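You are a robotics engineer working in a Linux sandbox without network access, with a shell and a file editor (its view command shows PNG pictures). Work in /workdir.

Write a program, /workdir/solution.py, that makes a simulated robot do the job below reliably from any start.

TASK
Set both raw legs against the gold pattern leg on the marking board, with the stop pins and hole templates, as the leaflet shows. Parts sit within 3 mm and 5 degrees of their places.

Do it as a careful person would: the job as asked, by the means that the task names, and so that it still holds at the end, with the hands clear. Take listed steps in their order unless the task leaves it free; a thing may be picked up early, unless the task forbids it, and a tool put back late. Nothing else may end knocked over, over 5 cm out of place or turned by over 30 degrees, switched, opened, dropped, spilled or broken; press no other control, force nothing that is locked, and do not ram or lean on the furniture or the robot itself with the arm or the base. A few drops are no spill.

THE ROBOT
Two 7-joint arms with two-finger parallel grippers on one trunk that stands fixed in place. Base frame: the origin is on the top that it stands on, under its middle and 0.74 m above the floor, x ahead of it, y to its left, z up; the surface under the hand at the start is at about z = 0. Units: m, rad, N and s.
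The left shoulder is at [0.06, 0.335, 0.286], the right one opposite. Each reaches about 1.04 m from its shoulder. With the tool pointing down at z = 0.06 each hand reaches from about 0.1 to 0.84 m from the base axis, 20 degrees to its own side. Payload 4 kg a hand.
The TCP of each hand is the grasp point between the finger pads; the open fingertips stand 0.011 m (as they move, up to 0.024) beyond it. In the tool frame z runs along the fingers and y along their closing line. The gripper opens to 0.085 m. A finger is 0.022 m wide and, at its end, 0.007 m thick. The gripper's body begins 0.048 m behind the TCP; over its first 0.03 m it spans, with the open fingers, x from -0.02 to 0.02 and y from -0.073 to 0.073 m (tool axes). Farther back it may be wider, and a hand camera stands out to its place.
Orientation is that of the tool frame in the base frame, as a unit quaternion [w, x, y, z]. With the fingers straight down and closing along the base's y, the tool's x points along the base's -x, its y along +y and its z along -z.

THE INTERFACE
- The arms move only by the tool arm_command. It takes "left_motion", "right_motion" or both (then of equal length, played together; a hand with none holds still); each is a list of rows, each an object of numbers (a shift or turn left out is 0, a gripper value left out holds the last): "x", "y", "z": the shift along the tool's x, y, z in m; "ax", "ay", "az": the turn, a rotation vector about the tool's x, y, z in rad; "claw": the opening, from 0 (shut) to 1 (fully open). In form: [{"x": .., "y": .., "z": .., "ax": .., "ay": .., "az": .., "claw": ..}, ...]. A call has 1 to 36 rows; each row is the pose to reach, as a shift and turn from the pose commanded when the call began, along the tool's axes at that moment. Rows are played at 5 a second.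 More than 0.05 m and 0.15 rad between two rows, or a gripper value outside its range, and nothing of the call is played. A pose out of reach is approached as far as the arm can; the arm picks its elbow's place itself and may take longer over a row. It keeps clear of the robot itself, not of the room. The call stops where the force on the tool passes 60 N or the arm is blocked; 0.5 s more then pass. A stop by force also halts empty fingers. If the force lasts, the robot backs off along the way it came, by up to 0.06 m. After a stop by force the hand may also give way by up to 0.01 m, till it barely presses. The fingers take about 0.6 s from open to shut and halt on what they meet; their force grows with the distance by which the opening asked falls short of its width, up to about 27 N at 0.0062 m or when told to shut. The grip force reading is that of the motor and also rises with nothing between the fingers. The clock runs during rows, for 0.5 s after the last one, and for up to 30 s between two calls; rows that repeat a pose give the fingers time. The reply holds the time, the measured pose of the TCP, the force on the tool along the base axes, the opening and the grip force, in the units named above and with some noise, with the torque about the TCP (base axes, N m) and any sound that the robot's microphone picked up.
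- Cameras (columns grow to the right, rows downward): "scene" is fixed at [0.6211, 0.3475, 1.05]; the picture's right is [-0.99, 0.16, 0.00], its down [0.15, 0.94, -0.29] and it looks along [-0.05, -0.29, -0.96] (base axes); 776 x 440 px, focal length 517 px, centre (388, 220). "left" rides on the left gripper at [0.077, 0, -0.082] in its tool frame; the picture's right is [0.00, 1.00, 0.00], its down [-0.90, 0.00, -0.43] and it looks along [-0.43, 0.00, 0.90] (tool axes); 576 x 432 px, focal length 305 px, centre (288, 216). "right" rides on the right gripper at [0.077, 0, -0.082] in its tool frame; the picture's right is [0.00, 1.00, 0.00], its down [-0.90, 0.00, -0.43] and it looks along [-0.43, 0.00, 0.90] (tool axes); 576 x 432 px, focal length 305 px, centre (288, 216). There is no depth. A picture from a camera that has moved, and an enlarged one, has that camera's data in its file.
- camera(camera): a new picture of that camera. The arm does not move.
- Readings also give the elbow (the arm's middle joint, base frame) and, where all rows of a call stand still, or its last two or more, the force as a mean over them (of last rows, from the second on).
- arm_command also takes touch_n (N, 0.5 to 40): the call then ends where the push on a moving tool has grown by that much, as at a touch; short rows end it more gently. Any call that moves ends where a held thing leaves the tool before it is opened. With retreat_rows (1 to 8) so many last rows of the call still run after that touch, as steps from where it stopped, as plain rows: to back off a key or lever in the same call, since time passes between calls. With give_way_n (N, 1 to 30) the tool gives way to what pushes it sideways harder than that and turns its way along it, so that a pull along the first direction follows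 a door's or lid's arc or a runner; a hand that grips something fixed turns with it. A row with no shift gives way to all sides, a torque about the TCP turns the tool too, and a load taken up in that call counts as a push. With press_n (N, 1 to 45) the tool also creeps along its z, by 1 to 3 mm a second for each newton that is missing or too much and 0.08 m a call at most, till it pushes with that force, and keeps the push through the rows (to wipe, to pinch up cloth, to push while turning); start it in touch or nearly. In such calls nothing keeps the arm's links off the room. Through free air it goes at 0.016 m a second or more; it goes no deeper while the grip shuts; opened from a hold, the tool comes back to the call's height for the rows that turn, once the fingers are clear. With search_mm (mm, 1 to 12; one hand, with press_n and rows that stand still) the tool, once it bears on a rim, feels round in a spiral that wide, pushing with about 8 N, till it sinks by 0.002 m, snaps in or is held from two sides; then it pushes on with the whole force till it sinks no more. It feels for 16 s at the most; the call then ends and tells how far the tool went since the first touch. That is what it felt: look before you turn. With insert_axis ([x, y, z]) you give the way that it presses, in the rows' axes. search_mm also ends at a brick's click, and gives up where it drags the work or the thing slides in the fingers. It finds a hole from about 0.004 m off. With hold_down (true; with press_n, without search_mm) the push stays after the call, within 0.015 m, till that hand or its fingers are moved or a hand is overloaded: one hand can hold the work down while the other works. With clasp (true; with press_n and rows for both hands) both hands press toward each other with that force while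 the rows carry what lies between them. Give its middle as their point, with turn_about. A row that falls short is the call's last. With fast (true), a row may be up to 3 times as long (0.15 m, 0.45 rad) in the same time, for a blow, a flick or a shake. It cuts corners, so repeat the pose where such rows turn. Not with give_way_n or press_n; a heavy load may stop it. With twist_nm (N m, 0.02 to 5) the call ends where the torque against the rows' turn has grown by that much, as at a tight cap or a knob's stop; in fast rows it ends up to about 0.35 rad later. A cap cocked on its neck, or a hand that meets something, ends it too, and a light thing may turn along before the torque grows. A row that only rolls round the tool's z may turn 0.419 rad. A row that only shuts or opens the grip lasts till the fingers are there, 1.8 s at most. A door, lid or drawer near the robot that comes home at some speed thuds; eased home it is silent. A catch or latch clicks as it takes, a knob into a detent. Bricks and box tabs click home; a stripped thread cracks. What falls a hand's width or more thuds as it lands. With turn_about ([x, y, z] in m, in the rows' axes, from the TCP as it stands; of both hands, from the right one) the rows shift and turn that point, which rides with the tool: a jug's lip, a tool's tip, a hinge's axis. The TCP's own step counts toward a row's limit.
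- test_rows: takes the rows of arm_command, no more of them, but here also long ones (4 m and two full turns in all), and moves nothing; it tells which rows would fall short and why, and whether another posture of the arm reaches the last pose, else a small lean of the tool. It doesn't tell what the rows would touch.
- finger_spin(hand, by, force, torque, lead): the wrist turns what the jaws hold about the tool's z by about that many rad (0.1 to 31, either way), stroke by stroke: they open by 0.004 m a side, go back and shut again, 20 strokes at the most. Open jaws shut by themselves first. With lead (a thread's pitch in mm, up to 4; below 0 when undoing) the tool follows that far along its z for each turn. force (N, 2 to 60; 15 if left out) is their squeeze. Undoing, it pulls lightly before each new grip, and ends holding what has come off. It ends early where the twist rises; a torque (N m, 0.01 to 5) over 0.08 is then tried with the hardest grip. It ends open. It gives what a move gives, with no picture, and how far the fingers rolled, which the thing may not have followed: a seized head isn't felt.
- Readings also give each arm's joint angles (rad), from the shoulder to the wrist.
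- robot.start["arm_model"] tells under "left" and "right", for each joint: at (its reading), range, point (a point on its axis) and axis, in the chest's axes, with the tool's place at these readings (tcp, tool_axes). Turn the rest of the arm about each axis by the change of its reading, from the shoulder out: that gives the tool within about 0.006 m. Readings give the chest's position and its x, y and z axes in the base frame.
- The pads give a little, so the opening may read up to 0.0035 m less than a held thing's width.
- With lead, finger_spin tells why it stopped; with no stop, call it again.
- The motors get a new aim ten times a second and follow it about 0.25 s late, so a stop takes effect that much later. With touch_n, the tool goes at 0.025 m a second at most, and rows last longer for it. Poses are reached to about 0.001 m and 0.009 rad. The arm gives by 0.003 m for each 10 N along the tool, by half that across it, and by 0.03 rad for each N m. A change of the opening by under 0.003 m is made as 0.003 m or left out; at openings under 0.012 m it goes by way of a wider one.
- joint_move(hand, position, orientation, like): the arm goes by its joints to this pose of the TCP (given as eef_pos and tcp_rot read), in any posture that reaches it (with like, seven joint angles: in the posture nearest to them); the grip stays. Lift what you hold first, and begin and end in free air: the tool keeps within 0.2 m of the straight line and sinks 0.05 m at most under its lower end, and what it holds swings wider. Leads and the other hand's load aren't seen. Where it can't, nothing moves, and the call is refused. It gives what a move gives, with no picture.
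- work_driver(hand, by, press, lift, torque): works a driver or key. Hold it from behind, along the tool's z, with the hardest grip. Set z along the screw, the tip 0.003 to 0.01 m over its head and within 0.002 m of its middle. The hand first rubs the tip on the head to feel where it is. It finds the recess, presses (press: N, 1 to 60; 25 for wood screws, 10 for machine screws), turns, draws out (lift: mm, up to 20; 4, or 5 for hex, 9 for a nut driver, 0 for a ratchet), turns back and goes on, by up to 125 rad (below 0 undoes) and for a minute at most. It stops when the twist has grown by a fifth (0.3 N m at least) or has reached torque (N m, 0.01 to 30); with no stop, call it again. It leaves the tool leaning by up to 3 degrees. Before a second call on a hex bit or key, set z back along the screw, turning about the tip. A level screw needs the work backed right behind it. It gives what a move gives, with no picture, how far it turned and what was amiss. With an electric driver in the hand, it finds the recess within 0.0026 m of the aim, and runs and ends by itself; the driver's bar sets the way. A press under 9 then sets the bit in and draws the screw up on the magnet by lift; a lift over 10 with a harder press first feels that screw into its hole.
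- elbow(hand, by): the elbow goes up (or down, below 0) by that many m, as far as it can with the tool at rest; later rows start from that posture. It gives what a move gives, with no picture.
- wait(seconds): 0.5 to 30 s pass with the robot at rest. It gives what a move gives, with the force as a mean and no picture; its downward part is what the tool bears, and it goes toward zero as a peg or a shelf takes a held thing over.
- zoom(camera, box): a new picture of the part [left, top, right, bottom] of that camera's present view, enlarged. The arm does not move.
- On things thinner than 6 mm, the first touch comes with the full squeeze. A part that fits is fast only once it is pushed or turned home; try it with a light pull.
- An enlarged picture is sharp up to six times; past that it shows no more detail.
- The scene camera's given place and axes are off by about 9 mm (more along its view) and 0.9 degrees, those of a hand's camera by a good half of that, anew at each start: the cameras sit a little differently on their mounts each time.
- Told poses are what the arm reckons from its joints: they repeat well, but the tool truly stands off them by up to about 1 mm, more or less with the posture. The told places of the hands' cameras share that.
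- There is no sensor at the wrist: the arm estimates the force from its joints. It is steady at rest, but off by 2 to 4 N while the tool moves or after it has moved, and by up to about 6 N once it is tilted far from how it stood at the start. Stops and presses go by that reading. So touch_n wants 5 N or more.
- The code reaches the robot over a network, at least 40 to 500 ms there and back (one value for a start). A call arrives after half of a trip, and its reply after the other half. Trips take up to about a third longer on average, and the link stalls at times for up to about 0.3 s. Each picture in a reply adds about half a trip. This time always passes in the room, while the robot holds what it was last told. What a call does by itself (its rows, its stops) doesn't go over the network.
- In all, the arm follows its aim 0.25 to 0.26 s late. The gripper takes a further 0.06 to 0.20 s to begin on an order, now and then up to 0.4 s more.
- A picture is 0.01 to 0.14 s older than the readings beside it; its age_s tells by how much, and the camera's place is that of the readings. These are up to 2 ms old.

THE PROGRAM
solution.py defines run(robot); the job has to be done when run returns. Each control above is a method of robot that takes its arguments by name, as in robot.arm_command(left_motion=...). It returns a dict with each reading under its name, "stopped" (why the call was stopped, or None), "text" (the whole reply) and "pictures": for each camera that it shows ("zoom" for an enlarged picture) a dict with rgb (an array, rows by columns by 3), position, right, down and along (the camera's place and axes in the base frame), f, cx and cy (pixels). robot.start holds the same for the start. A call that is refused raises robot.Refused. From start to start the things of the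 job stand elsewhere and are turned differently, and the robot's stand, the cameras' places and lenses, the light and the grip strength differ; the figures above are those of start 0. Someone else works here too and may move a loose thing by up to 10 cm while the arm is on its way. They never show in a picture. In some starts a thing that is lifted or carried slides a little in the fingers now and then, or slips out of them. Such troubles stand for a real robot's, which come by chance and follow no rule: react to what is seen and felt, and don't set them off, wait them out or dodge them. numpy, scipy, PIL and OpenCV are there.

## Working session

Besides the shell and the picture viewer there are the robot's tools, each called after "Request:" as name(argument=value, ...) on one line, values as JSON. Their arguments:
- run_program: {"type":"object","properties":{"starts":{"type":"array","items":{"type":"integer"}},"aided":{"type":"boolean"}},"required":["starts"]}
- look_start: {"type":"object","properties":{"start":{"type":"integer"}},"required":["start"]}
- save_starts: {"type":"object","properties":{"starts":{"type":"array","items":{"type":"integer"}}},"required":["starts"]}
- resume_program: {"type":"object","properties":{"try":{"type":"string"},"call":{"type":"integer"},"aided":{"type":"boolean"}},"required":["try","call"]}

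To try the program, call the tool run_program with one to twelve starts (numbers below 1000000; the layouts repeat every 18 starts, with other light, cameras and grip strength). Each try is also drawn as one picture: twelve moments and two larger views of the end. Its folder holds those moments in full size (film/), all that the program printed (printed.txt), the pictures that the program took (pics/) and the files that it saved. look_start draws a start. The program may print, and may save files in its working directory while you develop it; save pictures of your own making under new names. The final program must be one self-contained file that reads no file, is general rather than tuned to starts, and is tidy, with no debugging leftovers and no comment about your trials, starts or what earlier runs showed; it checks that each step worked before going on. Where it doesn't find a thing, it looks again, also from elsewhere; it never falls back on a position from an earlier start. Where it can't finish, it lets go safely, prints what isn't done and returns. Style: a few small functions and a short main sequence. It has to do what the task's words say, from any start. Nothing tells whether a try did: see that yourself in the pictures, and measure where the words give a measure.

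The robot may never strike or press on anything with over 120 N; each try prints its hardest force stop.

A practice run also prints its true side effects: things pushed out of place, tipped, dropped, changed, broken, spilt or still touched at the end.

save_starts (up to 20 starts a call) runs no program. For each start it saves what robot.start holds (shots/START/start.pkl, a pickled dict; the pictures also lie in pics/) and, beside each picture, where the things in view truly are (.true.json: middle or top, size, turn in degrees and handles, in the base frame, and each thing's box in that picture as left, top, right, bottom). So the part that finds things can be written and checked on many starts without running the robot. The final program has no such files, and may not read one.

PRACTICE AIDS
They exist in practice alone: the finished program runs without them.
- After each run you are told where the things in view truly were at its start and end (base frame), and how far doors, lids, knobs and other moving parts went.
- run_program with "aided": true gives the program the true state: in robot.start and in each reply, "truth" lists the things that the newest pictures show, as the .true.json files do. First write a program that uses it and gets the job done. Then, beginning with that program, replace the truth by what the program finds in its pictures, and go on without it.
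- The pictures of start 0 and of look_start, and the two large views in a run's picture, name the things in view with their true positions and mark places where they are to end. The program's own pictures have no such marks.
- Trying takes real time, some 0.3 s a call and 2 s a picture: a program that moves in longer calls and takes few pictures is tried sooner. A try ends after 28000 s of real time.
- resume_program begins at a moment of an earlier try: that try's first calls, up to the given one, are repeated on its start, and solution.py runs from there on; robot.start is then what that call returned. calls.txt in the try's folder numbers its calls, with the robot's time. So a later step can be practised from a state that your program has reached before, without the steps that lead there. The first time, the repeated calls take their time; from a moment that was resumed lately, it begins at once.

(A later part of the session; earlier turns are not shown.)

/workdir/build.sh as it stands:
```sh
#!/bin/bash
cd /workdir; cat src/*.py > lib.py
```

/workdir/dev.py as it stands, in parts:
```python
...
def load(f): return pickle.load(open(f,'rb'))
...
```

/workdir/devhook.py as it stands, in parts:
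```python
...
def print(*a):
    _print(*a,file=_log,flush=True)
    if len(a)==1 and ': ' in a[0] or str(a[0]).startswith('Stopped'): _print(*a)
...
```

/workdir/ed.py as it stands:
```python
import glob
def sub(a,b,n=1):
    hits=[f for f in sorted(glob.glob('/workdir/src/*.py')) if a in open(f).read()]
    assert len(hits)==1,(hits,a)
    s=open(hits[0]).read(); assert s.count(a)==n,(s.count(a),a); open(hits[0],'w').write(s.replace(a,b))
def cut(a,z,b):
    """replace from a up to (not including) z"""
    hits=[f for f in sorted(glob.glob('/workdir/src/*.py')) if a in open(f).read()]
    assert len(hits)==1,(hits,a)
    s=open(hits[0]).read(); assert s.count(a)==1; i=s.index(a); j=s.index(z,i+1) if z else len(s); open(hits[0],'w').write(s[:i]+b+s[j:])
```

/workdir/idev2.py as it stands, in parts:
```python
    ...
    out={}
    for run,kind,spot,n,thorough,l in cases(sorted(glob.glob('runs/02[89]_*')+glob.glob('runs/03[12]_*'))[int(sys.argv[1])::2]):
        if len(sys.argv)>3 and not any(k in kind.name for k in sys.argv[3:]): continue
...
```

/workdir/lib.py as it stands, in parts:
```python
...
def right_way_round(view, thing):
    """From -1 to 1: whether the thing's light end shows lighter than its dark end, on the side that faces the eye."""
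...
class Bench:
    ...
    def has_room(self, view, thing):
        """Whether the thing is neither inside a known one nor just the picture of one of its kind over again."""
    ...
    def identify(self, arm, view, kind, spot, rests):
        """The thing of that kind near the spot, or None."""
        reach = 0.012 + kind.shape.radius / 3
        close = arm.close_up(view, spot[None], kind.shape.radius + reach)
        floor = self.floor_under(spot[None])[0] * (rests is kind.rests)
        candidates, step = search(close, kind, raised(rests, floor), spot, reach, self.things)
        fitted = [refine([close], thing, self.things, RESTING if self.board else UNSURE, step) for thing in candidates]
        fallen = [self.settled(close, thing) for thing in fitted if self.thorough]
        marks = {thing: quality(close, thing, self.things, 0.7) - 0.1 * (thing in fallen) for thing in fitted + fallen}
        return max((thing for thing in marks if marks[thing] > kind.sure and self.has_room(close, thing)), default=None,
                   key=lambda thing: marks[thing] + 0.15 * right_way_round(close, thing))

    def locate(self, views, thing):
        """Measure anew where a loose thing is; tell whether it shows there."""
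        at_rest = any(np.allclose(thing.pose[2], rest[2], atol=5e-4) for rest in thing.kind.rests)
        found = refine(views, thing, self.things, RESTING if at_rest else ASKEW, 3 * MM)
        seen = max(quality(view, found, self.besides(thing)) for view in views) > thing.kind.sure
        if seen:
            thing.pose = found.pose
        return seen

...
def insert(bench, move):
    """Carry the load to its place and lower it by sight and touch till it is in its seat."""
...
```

View /workdir/v/a.png

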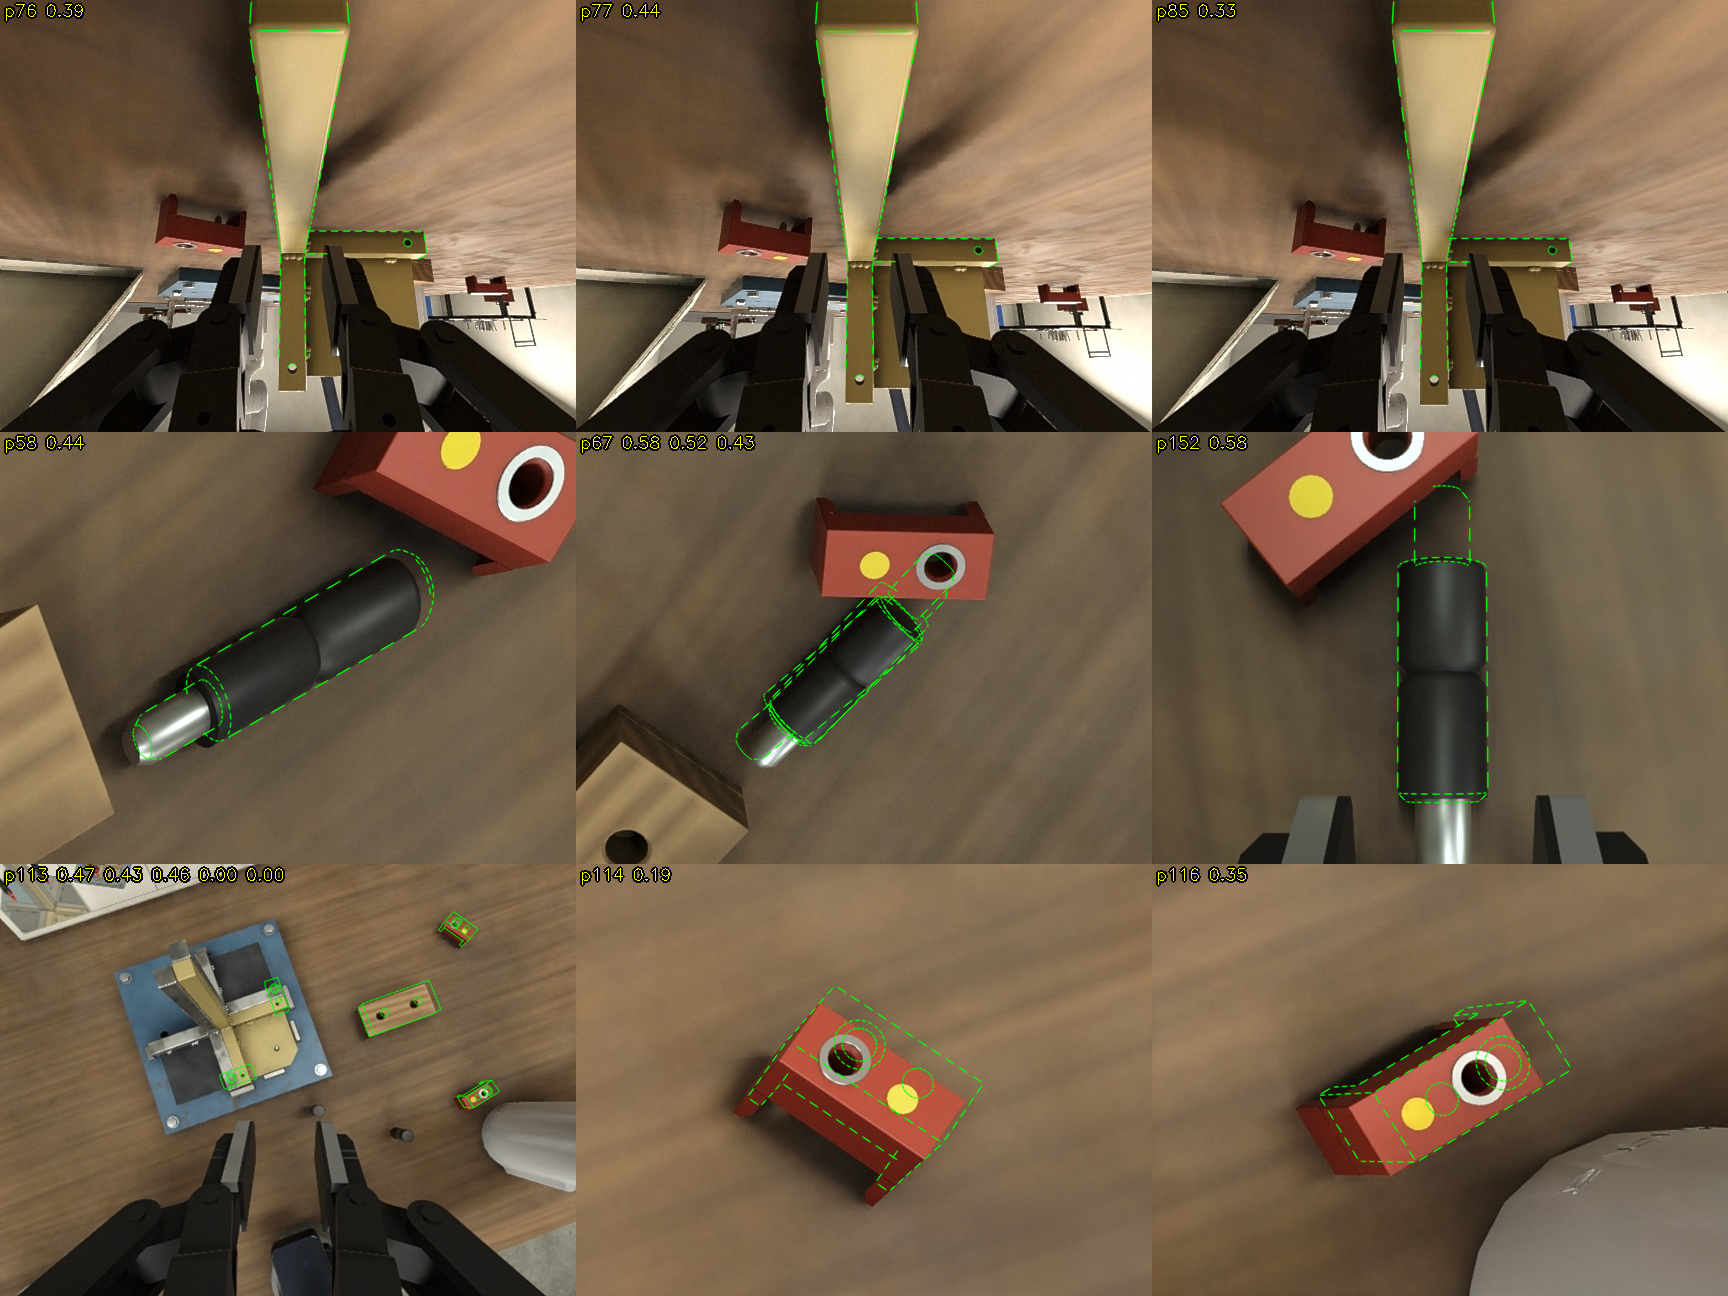

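```bash
cd /workdir && cat > /tmp/e9.py <<'EOF'
import sys; sys.path.insert(0,'/workdir')
from ed import *
cut('''        return max((thing for thing in marks if marks[thing] > kind.sure''','''    def locate(self''','''        best = max((thing for thing in marks if self.has_room(close, thing)), default=None,
                   key=lambda thing: marks[thing] + 0.15 * right_way_round(close, thing))
        return best if best and marks[best] > kind.sure else None

''')
EOF
python3 /tmp/e9.py && ./build.sh && sed -i "s#glob.glob('runs/02\[89\]_\*')+glob.glob('runs/03\[12\]_\*')#glob.glob('runs/02[89]_*')+glob.glob('runs/03[2-9]_*')#" idev3.py idev2.py && grep -c "03\[2-9\]" idev3.py idev2.py && (OMP_NUM_THREADS=1 python3 idev3.py 0 d pin templ > f0.txt 2>&1 & OMP_NUM_THREADS=1 python3 idev3.py 1 d pin templ > f1.txt 2>&1; wait); cat f0.txt f1.txt
```

```text
idev3.py:1
idev2.py:1
Still running in the background as job /tmp/bash_jobs.1000/dfa1ccbdd628 (pid 11954).
```

```bash
cd /workdir; ls /tmp/bash_jobs.1000/dfa1ccbdd628; cat /tmp/bash_jobs.1000/dfa1ccbdd628/rc; ls -la f_d_*.pk f0.txt f1.txt; tail -3 f0.txt f1.txt; ps aux | grep idev3 | head; cat frep2.py; diff -r src src_ok034
```

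```text
pid
rc
stderr
stdout
waiter
0
-rw-r--r-- 1 agent agent       0 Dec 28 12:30 f0.txt
-rw-r--r-- 1 agent agent       0 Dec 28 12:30 f1.txt
-rw-r--r-- 1 agent agent 2867876 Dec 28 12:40 f_d_0.pk
-rw-r--r-- 1 agent agent 2852152 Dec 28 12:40 f_d_1.pk
agent    12115  0.0  0.0   4320  2640 ?        S    12:41   0:00 grep idev3
import pickle,sys,collections,numpy as np
D={}
for tag in 'bc':
    for k in '01': D.update(pickle.load(open('f_%s_%s.pk'%(tag,k),'rb')))
SURE={'gold pattern leg':.45,'raw leg':.52,'stop pin':.52,'hole template':.68,'leaflet':.45}
def rep(kind,score,sure,veto=0,show=False):
    c=collections.Counter(); bad=[]
    for key,(k,F) in D.items():
        if k!=kind or key[0]=='031_start80': continue
        ok=[f for f in F if f['room'] and score(f)-.1*f['fallen']>sure]
        f=max(ok,key=lambda f:score(f)-.1*f['fallen']+.15*f['rw'],default=None)
        if not f or f['share']<veto: c['none']+=1; continue
        r='true' if f['err']<(.03 if kind=='leaflet' else .011) else 'false'; c[r]+=1
        if r=='false': bad.append('%s/%d q%.2f s%.2f'%(key[0][9:],key[1],f['q'],f['share']))
    return '%d/%d '%(c['true'],c['false'])+(str(bad) if show else '')
for name,score,veto in [('hard .5',lambda f:f['q']*(f['share']>=.5),0),('hard .65',lambda f:f['q']*(f['share']>=.65),0),('veto',lambda f:f['q']*(f['share']>=.5),.65),
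   ('soft .65',lambda f:f['q']*min(1,f['share']/.65),0),('soft .75',lambda f:f['q']*min(1,f['share']/.75),0),('sqrt .8',lambda f:f['q']*min(1,f['share']/.8)**.5*(f['share']>.35),0),('soft .7',lambda f:f['q']*min(1,f['share']/.7),0)]:
    print(name,[ (k,rep(k,score,s,veto,k in ('raw leg',))) for k,s in SURE.items()])
diff -r src/60_bench.py src_ok034/60_bench.py
111c111
<         best = max((thing for thing in marks if self.has_room(close, thing)), default=None,
---
>         return max((thing for thing in marks if marks[thing] > kind.sure and self.has_room(close, thing)), default=None,
113d112
<         return best if best and marks[best] > kind.sure else Nonetail: option used in invalid context -- 3
```

```bash
cd /workdir; cat > frep3.py <<'EOF'
import pickle,sys,collections,numpy as np
D={}
for tag in 'bcd':
    for k in '01':
        d=pickle.load(open('f_%s_%s.pk'%(tag,k),'rb'))
        for key,v in d.items(): D[(tag,)+tuple(key)]=v
SURE={'gold pattern leg':.45,'raw leg':.52,'stop pin':.52,'hole template':.68,'leaflet':.45}
score=lambda f:f['q']*min(1,f['share']/.7)-.1*f['fallen']
def pick(F,sure,first):
    ok=[f for f in F if f['room'] and (not first or score(f)>sure)]
    f=max(ok,key=lambda f:score(f)+.15*f['rw'],default=None)
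    return f if f and score(f)>sure else None
for kind,sure in SURE.items():
    for first in (True,False):
        c=collections.Counter()
        for key,(k,F) in D.items():
            if k!=kind or key[1]=='031_start80': continue
            f=pick(F,sure,first)
            c['none' if not f else 'true' if f['err']<(.03 if kind=='leaflet' else .011) else 'false']+=1
        print(kind,'thr-first' if first else 'argmax-first',dict(c))
    for key,(k,F) in D.items():
        if k!=kind or key[1]=='031_start80': continue
        a,b=pick(F,sure,True),pick(F,sure,False)
        if a is not b: print('   ',key,'a',a and (round(score(a),2),a['rw'],a['fallen'],round(a['err'],4)), 'best',[(round(score(f),2),round(f['rw'],2),f['fallen'],round(f['err'],4)) for f in sorted([f for f in F if f['room']],key=lambda f:-score(f)-.15*f['rw'])[:2]])
EOF
python3 frep3.py; sed -n 90,120p src/60_bench.py
```

```text
gold pattern leg thr-first {'true': 49, 'none': 4}
gold pattern leg argmax-first {'true': 49, 'none': 4}
raw leg thr-first {'true': 105, 'none': 93, 'false': 3}
raw leg argmax-first {'true': 105, 'none': 93, 'false': 3}
stop pin thr-first {'none': 1257, 'true': 255, 'false': 7}
stop pin argmax-first {'none': 1284, 'true': 232, 'false': 3}
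    ('b', '028_start51', 24) a (np.float64(0.69), np.float32(-1.0), False, np.float64(0.0023)) best [(np.float64(0.45), np.float32(0.83), False, np.float64(0.0363)), (np.float64(0.69), np.float32(-1.0), False, np.float64(0.0023))]
    ('b', '029_start56', 41) a (np.float64(0.66), np.float32(-1.0), False, np.float64(0.0017)) best [(np.float64(0.5), np.float32(0.61), False, np.float64(0.0356)), (np.float64(0.49), np.float32(0.61), False, np.float64(0.0356))]
    ('b', '032_start92', 45) a (np.float64(0.66), np.float32(-1.0), False, np.float64(0.0012)) best [(np.float64(0.49), np.float32(0.55), False, np.float64(0.0376)), (np.float64(0.66), np.float32(-1.0), False, np.float64(0.0012))]
    ('b', '028_start40', 17) a (np.float64(0.64), np.float32(-1.0), False, np.float64(0.0011)) best [(np.float64(0.36), np.float32(0.99), False, np.float64(0.0296)), (np.float64(0.64), np.float32(-1.0), False, np.float64(0.0011))]
    ('b', '028_start40', 21) a (np.float64(0.57), np.float32(-1.0), False, np.float64(0.0015)) best [(np.float64(0.45), np.float32(1.0), False, np.float64(0.0357)), (np.float64(0.44), np.float32(1.0), False, np.float64(0.0357))]
    ('b', '028_start47', 16) a (np.float64(0.65), np.float32(-1.0), False, np.float64(0.0013)) best [(np.float64(0.36), np.float32(1.0), False, np.float64(0.0532)), (np.float64(0.65), np.float32(-1.0), False, np.float64(0.0013))]
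    ('b', '028_start47', 27) a (np.float64(0.56), np.float32(-1.0), False, np.float64(0.002)) best [(np.float64(0.44), np.float32(1.0), False, np.float64(0.037)), (np.float64(0.43), np.float32(1.0), False, np.float64(0.037))]
    ('b', '028_start52', 14) a (np.float64(0.65), np.float32(-1.0), False, np.float64(0.0024)) best [(np.float64(0.51), np.float32(0.73), False, np.float64(0.0365)), (np.float64(0.49), np.float32(0.74), False, np.float64(0.0365))]
    ('b', '029_start61', 19) a (np.float64(0.54), np.float32(0.07386267), False, np.float64(0.3199)) best [(np.float64(0.49), np.float32(0.4), False, np.float64(0.3157)), (np.float64(0.49), np.float32(0.4), False, np.float64(0.3157))]
    ('b', '032_start101', 48) a (np.float64(0.58), np.float32(-1.0), False, np.float64(0.0023)) best [(np.float64(0.39), np.float32(0.65), False, np.float64(0.0324)), (np.float64(0.37), np.float32(0.72), False, np.float64(0.0325))]
    ('b', '032_start86', 19) a (np.float64(0.53), np.float32(-0.11887163), False, np.float64(0.3663)) best [(np.float64(0.44), np.float32(1.0), False, np.float64(0.37)), (np.float64(0.53), np.float32(-0.12), False, np.float64(0.3663))]
    ('b', '032_start86', 118) a (np.float64(0.69), np.float32(-1.0), False, np.float64(0.0016)) best [(np.float64(0.43), np.float32(1.0), False, np.float64(0.0038)), (np.float64(0.43), np.float32(1.0), False, np.float64(0.0038))]
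    ('d', '028_start51', 24) a (np.float64(0.69), np.float32(-1.0), False, np.float64(0.0023)) best [(np.float64(0.45), np.float32(0.83), False, np.float64(0.0363)), (np.float64(0.69), np.float32(-1.0), False, np.float64(0.0023))]
    ('d', '029_start56', 41) a (np.float64(0.66), np.float32(-1.0), False, np.float64(0.0017)) best [(np.float64(0.5), np.float32(0.61), False, np.float64(0.0356)), (np.float64(0.49), np.float32(0.61), False, np.float64(0.0356))]
    ('d', '032_start101', 48) a (np.float64(0.58), np.float32(-1.0), False, np.float64(0.0023)) best [(np.float64(0.39), np.float32(0.65), False, np.float64(0.0324)), (np.float64(0.37), np.float32(0.72), False, np.float64(0.0325))]
    ('d', '032_start86', 19) a (np.float64(0.53), np.float32(-0.11887163), False, np.float64(0.3663)) best [(np.float64(0.44), np.float32(1.0), False, np.float64(0.37)), (np.float64(0.53), np.float32(-0.12), False, np.float64(0.3663))]
    ('d', '032_start86', 118) a (np.float64(0.69), np.float32(-1.0), False, np.float64(0.0016)) best [(np.float64(0.43), np.float32(1.0), False, np.float64(0.0038)), (np.float64(0.43), np.float32(1.0), False, np.float64(0.0038))]
    ('d', '033_start110', 37) a (np.float64(0.64), np.float32(-1.0), False, np.float64(0.0007)) best [(np.float64(0.51), np.float32(0.62), False, np.float64(0.0371)), (np.float64(0.5), np.float32(0.62), False, np.float64(0.0371))]
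    ('d', '034_start118', 46) a (np.float64(0.61), np.float32(-0.97245085), False, np.float64(0.0017)) best [(np.float64(0.51), np.float32(1.0), False, np.float64(0.0343)), (np.float64(0.48), np.float32(1.0), False, np.float64(0.0343))]
    ('d', '028_start40', 17) a (np.float64(0.64), np.float32(-1.0), False, np.float64(0.0011)) best [(np.float64(0.36), np.float32(0.99), False, np.float64(0.0296)), (np.float64(0.64), np.float32(-1.0), False, np.float64(0.0011))]
    ('d', '028_start40', 21) a (np.float64(0.57), np.float32(-1.0), False, np.float64(0.0015)) best [(np.float64(0.45), np.float32(1.0), False, np.float64(0.0357)), (np.float64(0.44), np.float32(1.0), False, np.float64(0.0357))]
    ('d', '028_start47', 16) a (np.float64(0.65), np.float32(-1.0), False, np.float64(0.0013)) best [(np.float64(0.36), np.float32(1.0), False, np.float64(0.0532)), (np.float64(0.65), np.float32(-1.0), False, np.float64(0.0013))]
    ('d', '028_start47', 27) a (np.float64(0.56), np.float32(-1.0), False, np.float64(0.002)) best [(np.float64(0.44), np.float32(1.0), False, np.float64(0.037)), (np.float64(0.43), np.float32(1.0), False, np.float64(0.037))]
    ('d', '028_start52', 14) a (np.float64(0.65), np.float32(-1.0), False, np.float64(0.0024)) best [(np.float64(0.51), np.float32(0.73), False, np.float64(0.0365)), (np.float64(0.49), np.float32(0.74), False, np.float64(0.0365))]
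    ('d', '029_start61', 19) a (np.float64(0.54), np.float32(0.07386267), False, np.float64(0.3199)) best [(np.float64(0.49), np.float32(0.4), False, np.float64(0.3157)), (np.float64(0.49), np.float32(0.4), False, np.float64(0.3157))]
    ('d', '032_start92', 45) a (np.float64(0.66), np.float32(-1.0), False, np.float64(0.0012)) best [(np.float64(0.49), np.float32(0.55), False, np.float64(0.0376)), (np.float64(0.66), np.float32(-1.0), False, np.float64(0.0012))]
    ('d', '034_start119', 37) a (np.float64(0.53), np.float32(-1.0), False, np.float64(0.0017)) best [(np.float64(0.24), np.float32(1.0), False, np.float64(0.0303)), (np.float64(0.23), np.float32(1.0), False, np.float64(0.0301))]
hole template thr-first {'true': 330, 'none': 29}
hole template argmax-first {'true': 330, 'none': 29}
leaflet thr-first {'true': 37, 'none': 3}
leaflet argmax-first {'true': 37, 'none': 3}
        behind = view.eye + 1.5 * (apply(thing.pose, thing.kind.shape.inner) - view.eye)
        own = view.shows(behind, [other for other in others if other.kind is thing.kind]).sum()
        return own > 0.4 * view.shows(behind, []).sum() and not any(map(inside, others))

    def settled(self, view, thing):
        """The thing, fitted with any tilt and moved along the line of sight till it lies on something."""
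        for first in (6 * MM, 3 * MM, 2 * MM):
            shifts = np.arange(-0.05, 0.02, MM)[:, None] * unit(thing.middle - view.eye)
            touching = clearance((thing.skin + shifts[:, None]) @ np.eye(3, 4), self.things) < 0
            thing = refine([view], thing.moved(pose(shifts[touching.argmax()])), self.things, FALLEN, first)
        return thing

    def identify(self, arm, view, kind, spot, rests):
        """The thing of that kind near the spot, or None."""
        reach = 0.012 + kind.shape.radius / 3
        close = arm.close_up(view, spot[None], kind.shape.radius + reach)
        floor = self.floor_under(spot[None])[0] * (rests is kind.rests)
        candidates, step = search(close, kind, raised(rests, floor), spot, reach, self.things)
        fitted = [refine([close], thing, self.things, RESTING if self.board else UNSURE, step) for thing in candidates]
        fallen = [self.settled(close, thing) for thing in fitted if self.thorough]
        marks = {thing: quality(close, thing, self.things, 0.7) - 0.1 * (thing in fallen) for thing in fitted + fallen}
        best = max((thing for thing in marks if self.has_room(close, thing)), default=None,
                   key=lambda thing: marks[thing] + 0.15 * right_way_round(close, thing))
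        return best if best and marks[best] > kind.sure else None

    def locate(self, views, thing):
        """Measure anew where a loose thing is; tell whether it shows there."""
        at_rest = any(np.allclose(thing.pose[2], rest[2], atol=5e-4) for rest in thing.kind.rests)
        found = refine(views, thing, self.things, RESTING if at_rest else ASKEW, 3 * MM)
        seen = max(quality(view, found, self.besides(thing)) for view in views) > thing.kind.sure
        if seen:
```

```bash
cd /workdir; grep -n "def right_way_round" -A22 src/40_vision.py; cat idev3.py; sed -n 1,200p src/20_things.py
```

```text
161:def right_way_round(view, thing):
162-    """From -1 to 1: whether the thing's light end shows lighter than its dark end, on the side that faces the eye."""
163-    if not thing.kind.ends:
164-        return 0.0
165-    ends = np.array(thing.kind.ends[0 if apply(inv(thing.pose), view.eye)[0, 2] > 0.06 else -1]) * MM
166-    light, dark = sample(view.image, view.pixels(apply(thing.pose, ends)))[:, 0]
167-    return np.clip(light - dark, -1, 1)
168-
169-
170-def quality(view, thing, things, share=0.2):
171-    """How well the thing shows where it is thought to be, from 0 to 1; less with under that share of it in sight."""
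172-    shape, bits = thing.kind.shape, view.outline(thing, things)
173-    if len(bits) < 10:
174-        return 0.0
175-    in_sight = len(bits) / len(shape.outline(apply(inv(thing.pose), view.eye)[0]))
176-    _, _, merit, length = match_edges(view, thing, bits, 0.5 * MM)
177-    owner = shape.owner[bits]
178-    pieces = [owner == k for k in range(len(shape.pieces)) if (owner == k).mean() > 0.12]
179-    if not pieces:
180-        return 0.0
181-    weakest = min(np.average(merit[piece], weights=length[piece]) for piece in pieces)
182-    faces = apply(thing.pose, shape.inner[bits[owner >= 0]])
183-    colour = sample(view.colour(thing.kind.colour), view.pixels(faces)).mean()
"""python3 idev3.py part tag [kinds]: store all fitted candidates with features"""
from idev2 import *
def feats(b,v,kind,spot,rests,T):
    reach=0.012+kind.shape.radius/3
    floor=b.floor_under(spot[None])[0]*(rests is kind.rests)
    c,step=search(v,kind,raised(rests,floor),spot,reach,b.things)
    fitted=[refine([v],t,b.things,RESTING,step) for t in c]
    fallen=[b.settled(v,t) for t in fitted if b.thorough]
    out=[]
    for i,t in enumerate(fitted+fallen):
        sh=kind.shape; bits=v.outline(t,b.things); full=sh.outline(apply(inv(t.pose),v.eye)[0])
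        L=lambda bits: norm(np.subtract(*v.pixels(apply(t.pose,sh.at[bits]+sh.half[bits]*[[[-1]],[[1]]]))),axis=1)/v.scale(t.middle)
        q=quality(v,t,b.things,0.1)
        ex=0
        if len(bits)>3:
            _,_,merit,length=match_edges(v,t,bits,0.5*MM); ex=(merit*L(bits)).sum()
        out.append(dict(i=i%len(fitted),fallen=t in fallen,q=q,share=len(bits)/max(len(full),1),ex=ex,room=b.has_room(v,t),rw=right_way_round(v,t),pose=t.pose,
            err=min([norm(t.middle-x['centre']) for x in T],default=1),post=(sh.owner[bits]==0).sum()/max((sh.owner[full]==0).sum(),1)))
    return out
if __name__=='__main__':
    out={}
    for run,kind,spot,n,thorough,l in cases(sorted(glob.glob('runs/02[89]_*')+glob.glob('runs/03[2-9]_*'))[int(sys.argv[1])::2]):
        if len(sys.argv)>3 and not any(k in kind.name for k in sys.argv[3:]): continue
        d=rundir(run); v,th=rec(run,n); b=bench_at(th); b.thorough=thorough
        T=[t for t in load('%s/p%03d.pk'%(d,n))['truth'] or [] if t['name']==kind.name and 'centre' in t]
        rests=[pose((0,0,0.008))] if kind is PIN and 0.029<spot[2]<0.0305 else kind.rests
        out[run,n]=(kind.name,feats(b,v,kind,spot,rests,T))
    pickle.dump(out,open('f_%s_%s.pk'%(sys.argv[2],sys.argv[1]),'wb'))


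# ---------------------------------------------------------------- the things of the job

SURE = 0.45                         # how well a thing has to show in a picture to count as seen


@dataclass(eq=False)
class Kind:
    name: str
    shape: Shape
    colour: str = ""
    rests: tuple = (np.eye(4),)     # the ways in which it can lie on the table
    turns: int = 1                  # how often it looks the same in a turn about its own z
    grips: tuple = ()
    sink: float = 0.0               # how deep it goes into its seat
    lean: float = 90.0              # how far the tool may lean when it is seated, in degrees
    weight: float = 0.0             # in N, where it matters
    sure: float = SURE              # how well it has to show in a close picture to be believed
    ends: tuple = ()                # pairs of a light and a dark point, by which its ends are told apart


@dataclass(eq=False)
class Thing:
    kind: Kind
    pose: np.ndarray

    @property
    def middle(self):
        return apply(self.pose, self.kind.shape.middle)[0]

    @property
    def skin(self):
        return apply(self.pose, self.kind.shape.skin)

    def moved(self, motion):
        return Thing(self.kind, motion @ self.pose)

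    def off(self, place):
        """How far its points are from where that pose has them. Heights count less, as they are harder to see."""
        return norm((self.skin - Thing(self.kind, place).skin) * (1, 1, 0.35), axis=1).mean()


@dataclass(eq=False)
class Grip:
    pose: np.ndarray                # of the tool, in the thing's frame
    width: float
    cost: float


def fingertip(gap):
    """How far the fingertips stand beyond the TCP."""
    return np.interp(gap, [0.016, 0.042, 0.060, 0.085], [0.0242, 0.022, 0.0189, 0.0108])


def place(x, y, z, *turn):
    return pose(np.array([x, y, z]) * MM) @ spin(*turn)


def grips(frame, width, yaws, tilts, depth, sides=(0,), cost=0.0):
    """Grips from the frame's z side, with its origin on the pads: by depth from the tips, by side from the middle."""
    return [Grip(frame @ spin(180, tilt, yaw) @ place(side, 0, depth - fingertip(width * MM) / MM),
                 width * MM, cost + abs(side) / 20) for yaw, tilt, side in product(yaws, tilts, sides)]


def low_grips(frame, yaws, cost):
    """Grips across a 16 mm rod along the frame's z that leave the fingers clear of what the rod lies on."""
    return [grip for tilt in np.radians([30, 45, 60, 75, 90]) for grip in grips(
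        frame, 16, yaws, np.degrees([tilt, -tilt]), (6.4 - 11 * np.cos(tilt)) / np.sin(tilt), cost=cost)]


def lying(shape, *turns):
    return [raised(turn, -apply(turn, shape.corners)[:, 2].min()) for turn in turns]


def leg(name, colour, sure, cut, holes):
    """A post on two bars and a plate, whose free corner may be cut off. It stands on the plate."""
    bar, length, edge = (-47.8, -32.2), (-47.8, 47.8), 41.75
    plate = [(-47.8, -47.8), (edge, -47.8), (edge, edge - cut), (edge - cut, edge), (-47.8, edge)]
    shape = Shape([box(bar, bar, (0, 177.8)), box(length, bar, (0, 15.8)), box(bar, length, (0, 15.8)),
                   np.array([(x, y, z) for x, y in plate for z in (0, 3)])], holes)
    yaws = range(0, 360, 90)
    holds = (grips(place(-40, -40, 160), 16, yaws, [0], 14, sides=(0, -6, 6))
             + grips(place(-40, -40, 160), 16, yaws, (-15, 15), 14, sides=(0, -10, 10))
             + grips(place(-40, -40, 145), 16, yaws, (-30, 30, -45, 45, -60, 60, -75, 75), 19))
    for height in (60, 85, 110):
        holds += low_grips(place(-40, -40, height), yaws, 7)
    for bar_end in (place(-40, 30, 8, -90), place(30, -40, 8, -90, 0, -90)):
        holds += grips(bar_end, 16, (0, 180), range(-60, 61, 20), 14, cost=7)
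    rests = lying(shape, spin(), spin(x=90), spin(y=-90))
    return Kind(name, shape, colour, rests, grips=holds, sink=9 * MM, lean=20, weight=8, sure=sure)


def pin():
    """A tall head on a short shank."""
    shape = Shape([lathe(0, 0, (14, 8), (54.5, 8), (56, 6.5)), lathe(0, 0, (0, 3.5), (2, 5), (14, 5))], bit=5)
    holds = grips(place(0, 0, 47), 16, [0], (0, -15, 15, -30, 30, -45, 45), 10)
    for height, cost in [(44, 1), (54, 4), (30, 3), (20, 4), (12, 5)]:
        holds += low_grips(place(0, 0, height), [0], cost)
    for depth, cost in [(5, 3), (2, 5)]:
        holds += grips(place(0, 0, 28, 90), 56, (0, 180), [0], depth, (0, -6, 6, -10, 10), cost)
    rests, shank_and_head = lying(shape, spin(), spin(y=90)), ((0, 0, 7), (0, 0, 49))
    return Kind("stop pin", shape, "dark", rests, turns=24, grips=holds, sink=14 * MM, sure=0.52,
                ends=[shank_and_head])


def template():
    """A saddle that sits astride a bar of the pattern leg, with a peg for the bar's hole."""
    feet = [box((-9, 9), (17 * side, 20.9 * side), (0, 10)) for side in (-1, 1)]
    shape = Shape([box((-9, 9), (-20.9, 20.9), (10, 22)), *feet, lathe(0, 8.2, (3, 1), (5, 2), (10, 2))],
                  [(0, 8.2, 22, 3.7), (0, -8.2, 22, 6.1), (0, -8.2, 22, 4.1)], bit=4)
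    upright, around = range(-45, 46, 15), range(-180, 180, 15)
    holds = (grips(place(0, 0, 16), 42, (0, 180), upright, 7)
             + grips(place(0, 0, 17), 18, (90, 270), upright, 5, cost=0.5)
             + grips(place(0, 0, 16), 18, (90, 270), around, 3, cost=2))
    for depth, cost in [(-1, 2), (-5, 4)]:
        holds += grips(place(0, 0, 11), 42, (0, 180), around, depth, cost=cost)
    rests = lying(shape, spin(), spin(y=90), spin(y=-90), spin(x=180), spin(x=90), spin(x=-90))
    dot_and_bush, peg_and_hole = ((0, 8, 22), (0, -8, 22)), ((0, 8, 4), (0, -8, 10))
    return Kind("hole template", shape, "red", rests, grips=holds, sink=10 * MM, sure=0.68,
                ends=[dot_and_bush, peg_and_hole])


def board():
    """A slab with fixed stops, a dowel for the pattern leg and two holes for the stop pins."""
    tops = [((-93.3, -88.8), (-58.4, -30.4)), ((-100.9, -94.8), (-12.5, 19.5)), ((102.1, 108.2), (-14.5, 1.5))]
    stops = [np.vstack([box(x, y, [24.1]), box(np.add(x, (-2, 2)), np.add(y, (-2, 2)), (16, 22.1))])
             for top in tops for x, y in (top, top[::-1])]
    dowel = lathe(-59.4, -59.4, (16, 3.25), (23, 3.25), (26, 1.5))
    holes = [(12.05, 80.2, 15.2, 5.5), (80.2, 12.05, 15.2, 5.5)]
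    washers = [(x, y, 17.4, 8) for x, y in product((-106.1, 106.1), repeat=2)]
    slab = box((-119.4, 119.4), (-119.4, 119.4), (0, 16))
    return Kind("marking board", Shape([slab, dowel, *stops], holes + washers), "blue")


def leaflet():
    """The room that the leaflet and its prop take up."""
    sheet = np.array([(x, y, z) for x, z in [(-96.5, 0), (96.5, 0), (53.5, 265)] for y in (-210, 210)], float)
    return Kind("leaflet", Shape([sheet], bit=20), "pale")


GOLD = leg("gold pattern leg", "gold", SURE, 16.3, [(15, 15, 3, 3.75), (36, -40, 16, 2.5), (-40, 36, 16, 2.5)])
RAW = leg("raw leg", "grey", 0.52, 0, [])
PIN, TEMPLATE, BOARD, LEAFLET = pin(), template(), board(), leaflet()
BLOCK = Kind("pin block", Shape([box((-50, 50), (-22, 22), (0, 22))], [(-25, 0, 22, 5.5), (25, 0, 22, 5.5)], 5),
             "wood", turns=2)
WALL = Kind("wall", Shape([box((0, 500), (-1500, 1500), (0, 1500))], bit=1000))
STAND = Kind("robot's stand", Shape([
    lathe(0, 0, (0, 50), (85, 50)), box((-105, 72), (-27, 27), (85, 112)),
    np.vstack([circle(0, 0, 110, 22), circle(-215, 0, 1000, 22)]),
    *[lathe(60, y, (0, 57), (335, 57)) for y in (-330, 330)]], bit=1000))


@dataclass(eq=False)
class Step:
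    name: str
    kind: Kind
    place: np.ndarray               # in the board's frame, whose x points to the leaflet
    bias: tuple = (0, 0, 0)         # mm off the place, away from other parts and toward the chamfers


STEPS = [Step("gold pattern leg", GOLD, place(-44.4, -44.4, 16, 0, 0, 180)),
         Step("left raw leg", RAW, place(-44.4, 51.6, 16, 0, 0, 90), (-0.6, 0.6, 0)),
         Step("far raw leg", RAW, place(51.6, -44.4, 16, 0, 0, -90), (0.6, -0.6, 0)),
         Step("left stop pin", PIN, place(12.05, 80.2, 2), (0.6, 0, 0)),
         Step("far stop pin", PIN, place(80.2, 12.05, 2), (0, 0.6, 0)),
         Step("near hole template", TEMPLATE, place(-80.4, 3.6, 22, 0, 0, 180)),
         Step("right hole template", TEMPLATE, place(3.6, -80.4, 22, 0, 0, 90))]
```

```bash
cd /workdir; cp src_ok034/*.py src/; ./build.sh; cp lib.py solution.py; cmp solution.py final_034.py && echo same; wc solution.py; awk 'length>120' solution.py | wc -l; python3 -m pyflakes solution.py 2>&1 | head; sed -n 1,175p solution.py
```

```text
same
 1476  9271 73411 solution.py
0
python3.13: No module named pyflakes
"""Set the pattern leg, two raw legs, two stop pins and two hole templates on the marking board.

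Every thing is known by its shape and is found by fitting that shape to edges in the pictures.
Poses are 4 x 4 matrices in the base frame. Shapes are given in mm, all else in m and rad.
"""
from contextlib import suppress
from dataclasses import dataclass, replace
from functools import cache
from heapq import nlargest
from itertools import islice, pairwise, product

import cv2
import numpy as np
from numpy.linalg import inv, norm
from scipy.optimize import least_squares
from scipy.spatial import ConvexHull
from scipy.spatial.transform import Rotation

MM = 0.001


class Trouble(Exception):
    """A step did not work as planned."""


# ---------------------------------------------------------------- geometry

def pose(position=(0, 0, 0), turn=(0, 0, 0)):
    matrix = np.eye(4)
    matrix[:3, :3] = Rotation.from_rotvec(turn).as_matrix()
    matrix[:3, 3] = position
    return matrix


def spin(x=0.0, y=0.0, z=0.0):
    """A turn by degrees about x, then y, then z."""
    return pose(turn=Rotation.from_euler("xyz", [x, y, z], degrees=True).as_rotvec())


def shifted(poses, shift):
    poses = np.array(poses)
    poses[..., :3, 3] += shift
    return poses


def raised(poses, height):
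    return shifted(poses, (0, 0, height))


def apply(poses, points):
    return np.atleast_2d(points) @ poses[..., :3, :3].swapaxes(-1, -2) + poses[..., None, :3, 3]


def turn_of(matrix):
    return Rotation.from_matrix(matrix[..., :3, :3]).as_rotvec()


def difference(a, b):
    """Distance and angle between two poses."""
    return norm(a[:3, 3] - b[:3, 3]), norm(turn_of(inv(a) @ b))


def between(a, b, step, turn_step):
    """Evenly spaced poses on the straight way from a to b, without a."""
    distance, angle = difference(a, b)
    count = int(max(1, np.ceil(distance / step), np.ceil(angle / turn_step)))
    share = np.arange(1, count + 1)[:, None] / count
    poses = shifted(np.tile(a, (count, 1, 1)), share * (b[:3, 3] - a[:3, 3]))
    poses[:, :3, :3] = a[:3, :3] @ Rotation.from_rotvec(share * turn_of(inv(a) @ b)).as_matrix()
    return poses


def unit(vectors):
    return vectors / np.maximum(norm(vectors, axis=-1, keepdims=True), 1e-12)


def box(x, y, z):
    return np.array(list(product(x, y, z)), float)


def circle(x, y, z, radius, corners=24):
    angle = np.arange(corners) * 2 * np.pi / corners
    return np.c_[x + radius * np.cos(angle), y + radius * np.sin(angle), np.full(corners, z)]


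def lathe(x, y, *profile):
    return np.vstack([circle(x, y, z, radius) for z, radius in profile])


class Shape:
    """Convex pieces and flat round marks, with their edges cut into short bits."""

    def __init__(self, pieces, marks=(), bit=8):
        self.pieces = [piece * MM for piece in pieces]
        self.corners = np.vstack(self.pieces)
        self.middle = (self.corners.min(0) + self.corners.max(0)) / 2
        self.radius = norm(self.corners - self.middle, axis=1).max()
        hulls = [ConvexHull(piece) for piece in self.pieces]
        self.cores = np.array([piece.mean(0) for piece in self.pieces])
        self.balance = np.average(self.cores, 0, [hull.volume for hull in hulls])
        self.planes = [np.unique(hull.equations.round(7), axis=0) for hull in hulls]
        edges = [(*edge, k) for k, hull in enumerate(hulls) for edge in self.edges_of(hull)]
        for ring in (circle(*mark) * MM for mark in marks):
            edges += [(a, b, (0, 0, 1), (0, 0, 1), -1) for a, b in zip(ring, np.roll(ring, 1, 0))]
        bits = []
        for a, b, left, right, k in edges:
            count = int(np.ceil(norm(b - a) / (bit * MM)))
            half = (b - a) / count / 2
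            bits += [(a + (b - a) * (i + 0.5) / count, half, left, right, (k, k, k)) for i in range(count)]
        bits = np.array(bits)
        at, left, right = bits[:, 0], bits[:, 2] * 0.3 * MM, bits[:, 3] * 0.3 * MM
        flush = (self.distance(at + left - right) < 0) | (self.distance(at - left + right) < 0)
        flush &= self.distance(at + left + right) > 0
        self.at, self.half, self.left, self.right, owner = bits[~flush].swapaxes(0, 1)
        self.owner = owner[:, 0].astype(int)    # the piece of each bit, or -1 for a mark
        bend = (self.left * self.right).sum(1)
        self.sharp = (bend < 0.8) | (bend > 0.99999)
        self.inner = self.at + 0.4 * (self.cores[self.owner] - self.at) * (self.owner >= 0)[:, None]
        points = np.vstack([self.corners, self.at, self.inner])
        self.skin = points[np.unique((points / (1.5 * bit * MM)).round(), axis=0, return_index=True)[1]]

    @staticmethod
    def edges_of(hull):
        for i, (triangle, neighbours) in enumerate(zip(hull.simplices, hull.neighbors)):
            for k, j in enumerate(neighbours):
                left, right = hull.equations[[i, j], :3]
                if i < j and left @ right < 0.9999:
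                    yield *hull.points[np.delete(triangle, k)], left, right

    def distance(self, points):
        """How far the points are outside the shape; never overstated."""
        return np.min([(p[:, :3] @ points.T + p[:, 3:]).max(0) for p in self.planes], axis=0)

    def hides(self, points, eye):
        """Whether the shape lies between each point and the eye."""
        hidden = np.zeros(len(points), bool)
        for planes in self.planes:
            height = points @ planes[:, :3].T + planes[:, 3] + MM
            slope = (eye - points) @ planes[:, :3].T + 1e-12
            enter = np.where(slope < 0, -height / slope, 0).max(1)
            leave = np.where(slope > 0, -height / slope, 1).min(1)
            hidden |= enter.clip(0, 1) < leave.clip(0, 1)
        return hidden

    def outline(self, eye):
        """The edge bits that show from the eye, which is given in the shape's frame."""
        sight = unit(eye - self.at)
        facing = np.sort([(self.left * sight).sum(1), (self.right * sight).sum(1)], axis=0)
        shown = np.flatnonzero((facing[0] < 0) & (facing[1] > 0) | self.sharp & (facing[0] > 0.2))
        return shown[~self.hides(self.at[shown], eye)]


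# ---------------------------------------------------------------- the things of the job

SURE = 0.45                         # how well a thing has to show in a picture to count as seen


@dataclass(eq=False)
class Kind:
    name: str
    shape: Shape
    colour: str = ""
    rests: tuple = (np.eye(4),)     # the ways in which it can lie on the table
    turns: int = 1                  # how often it looks the same in a turn about its own z
    grips: tuple = ()
    sink: float = 0.0               # how deep it goes into its seat
    lean: float = 90.0              # how far the tool may lean when it is seated, in degrees
    weight: float = 0.0             # in N, where it matters
    sure: float = SURE              # how well it has to show in a close picture to be believed
    ends: tuple = ()                # pairs of a light and a dark point, by which its ends are told apart


@dataclass(eq=False)
class Thing:
    kind: Kind
```

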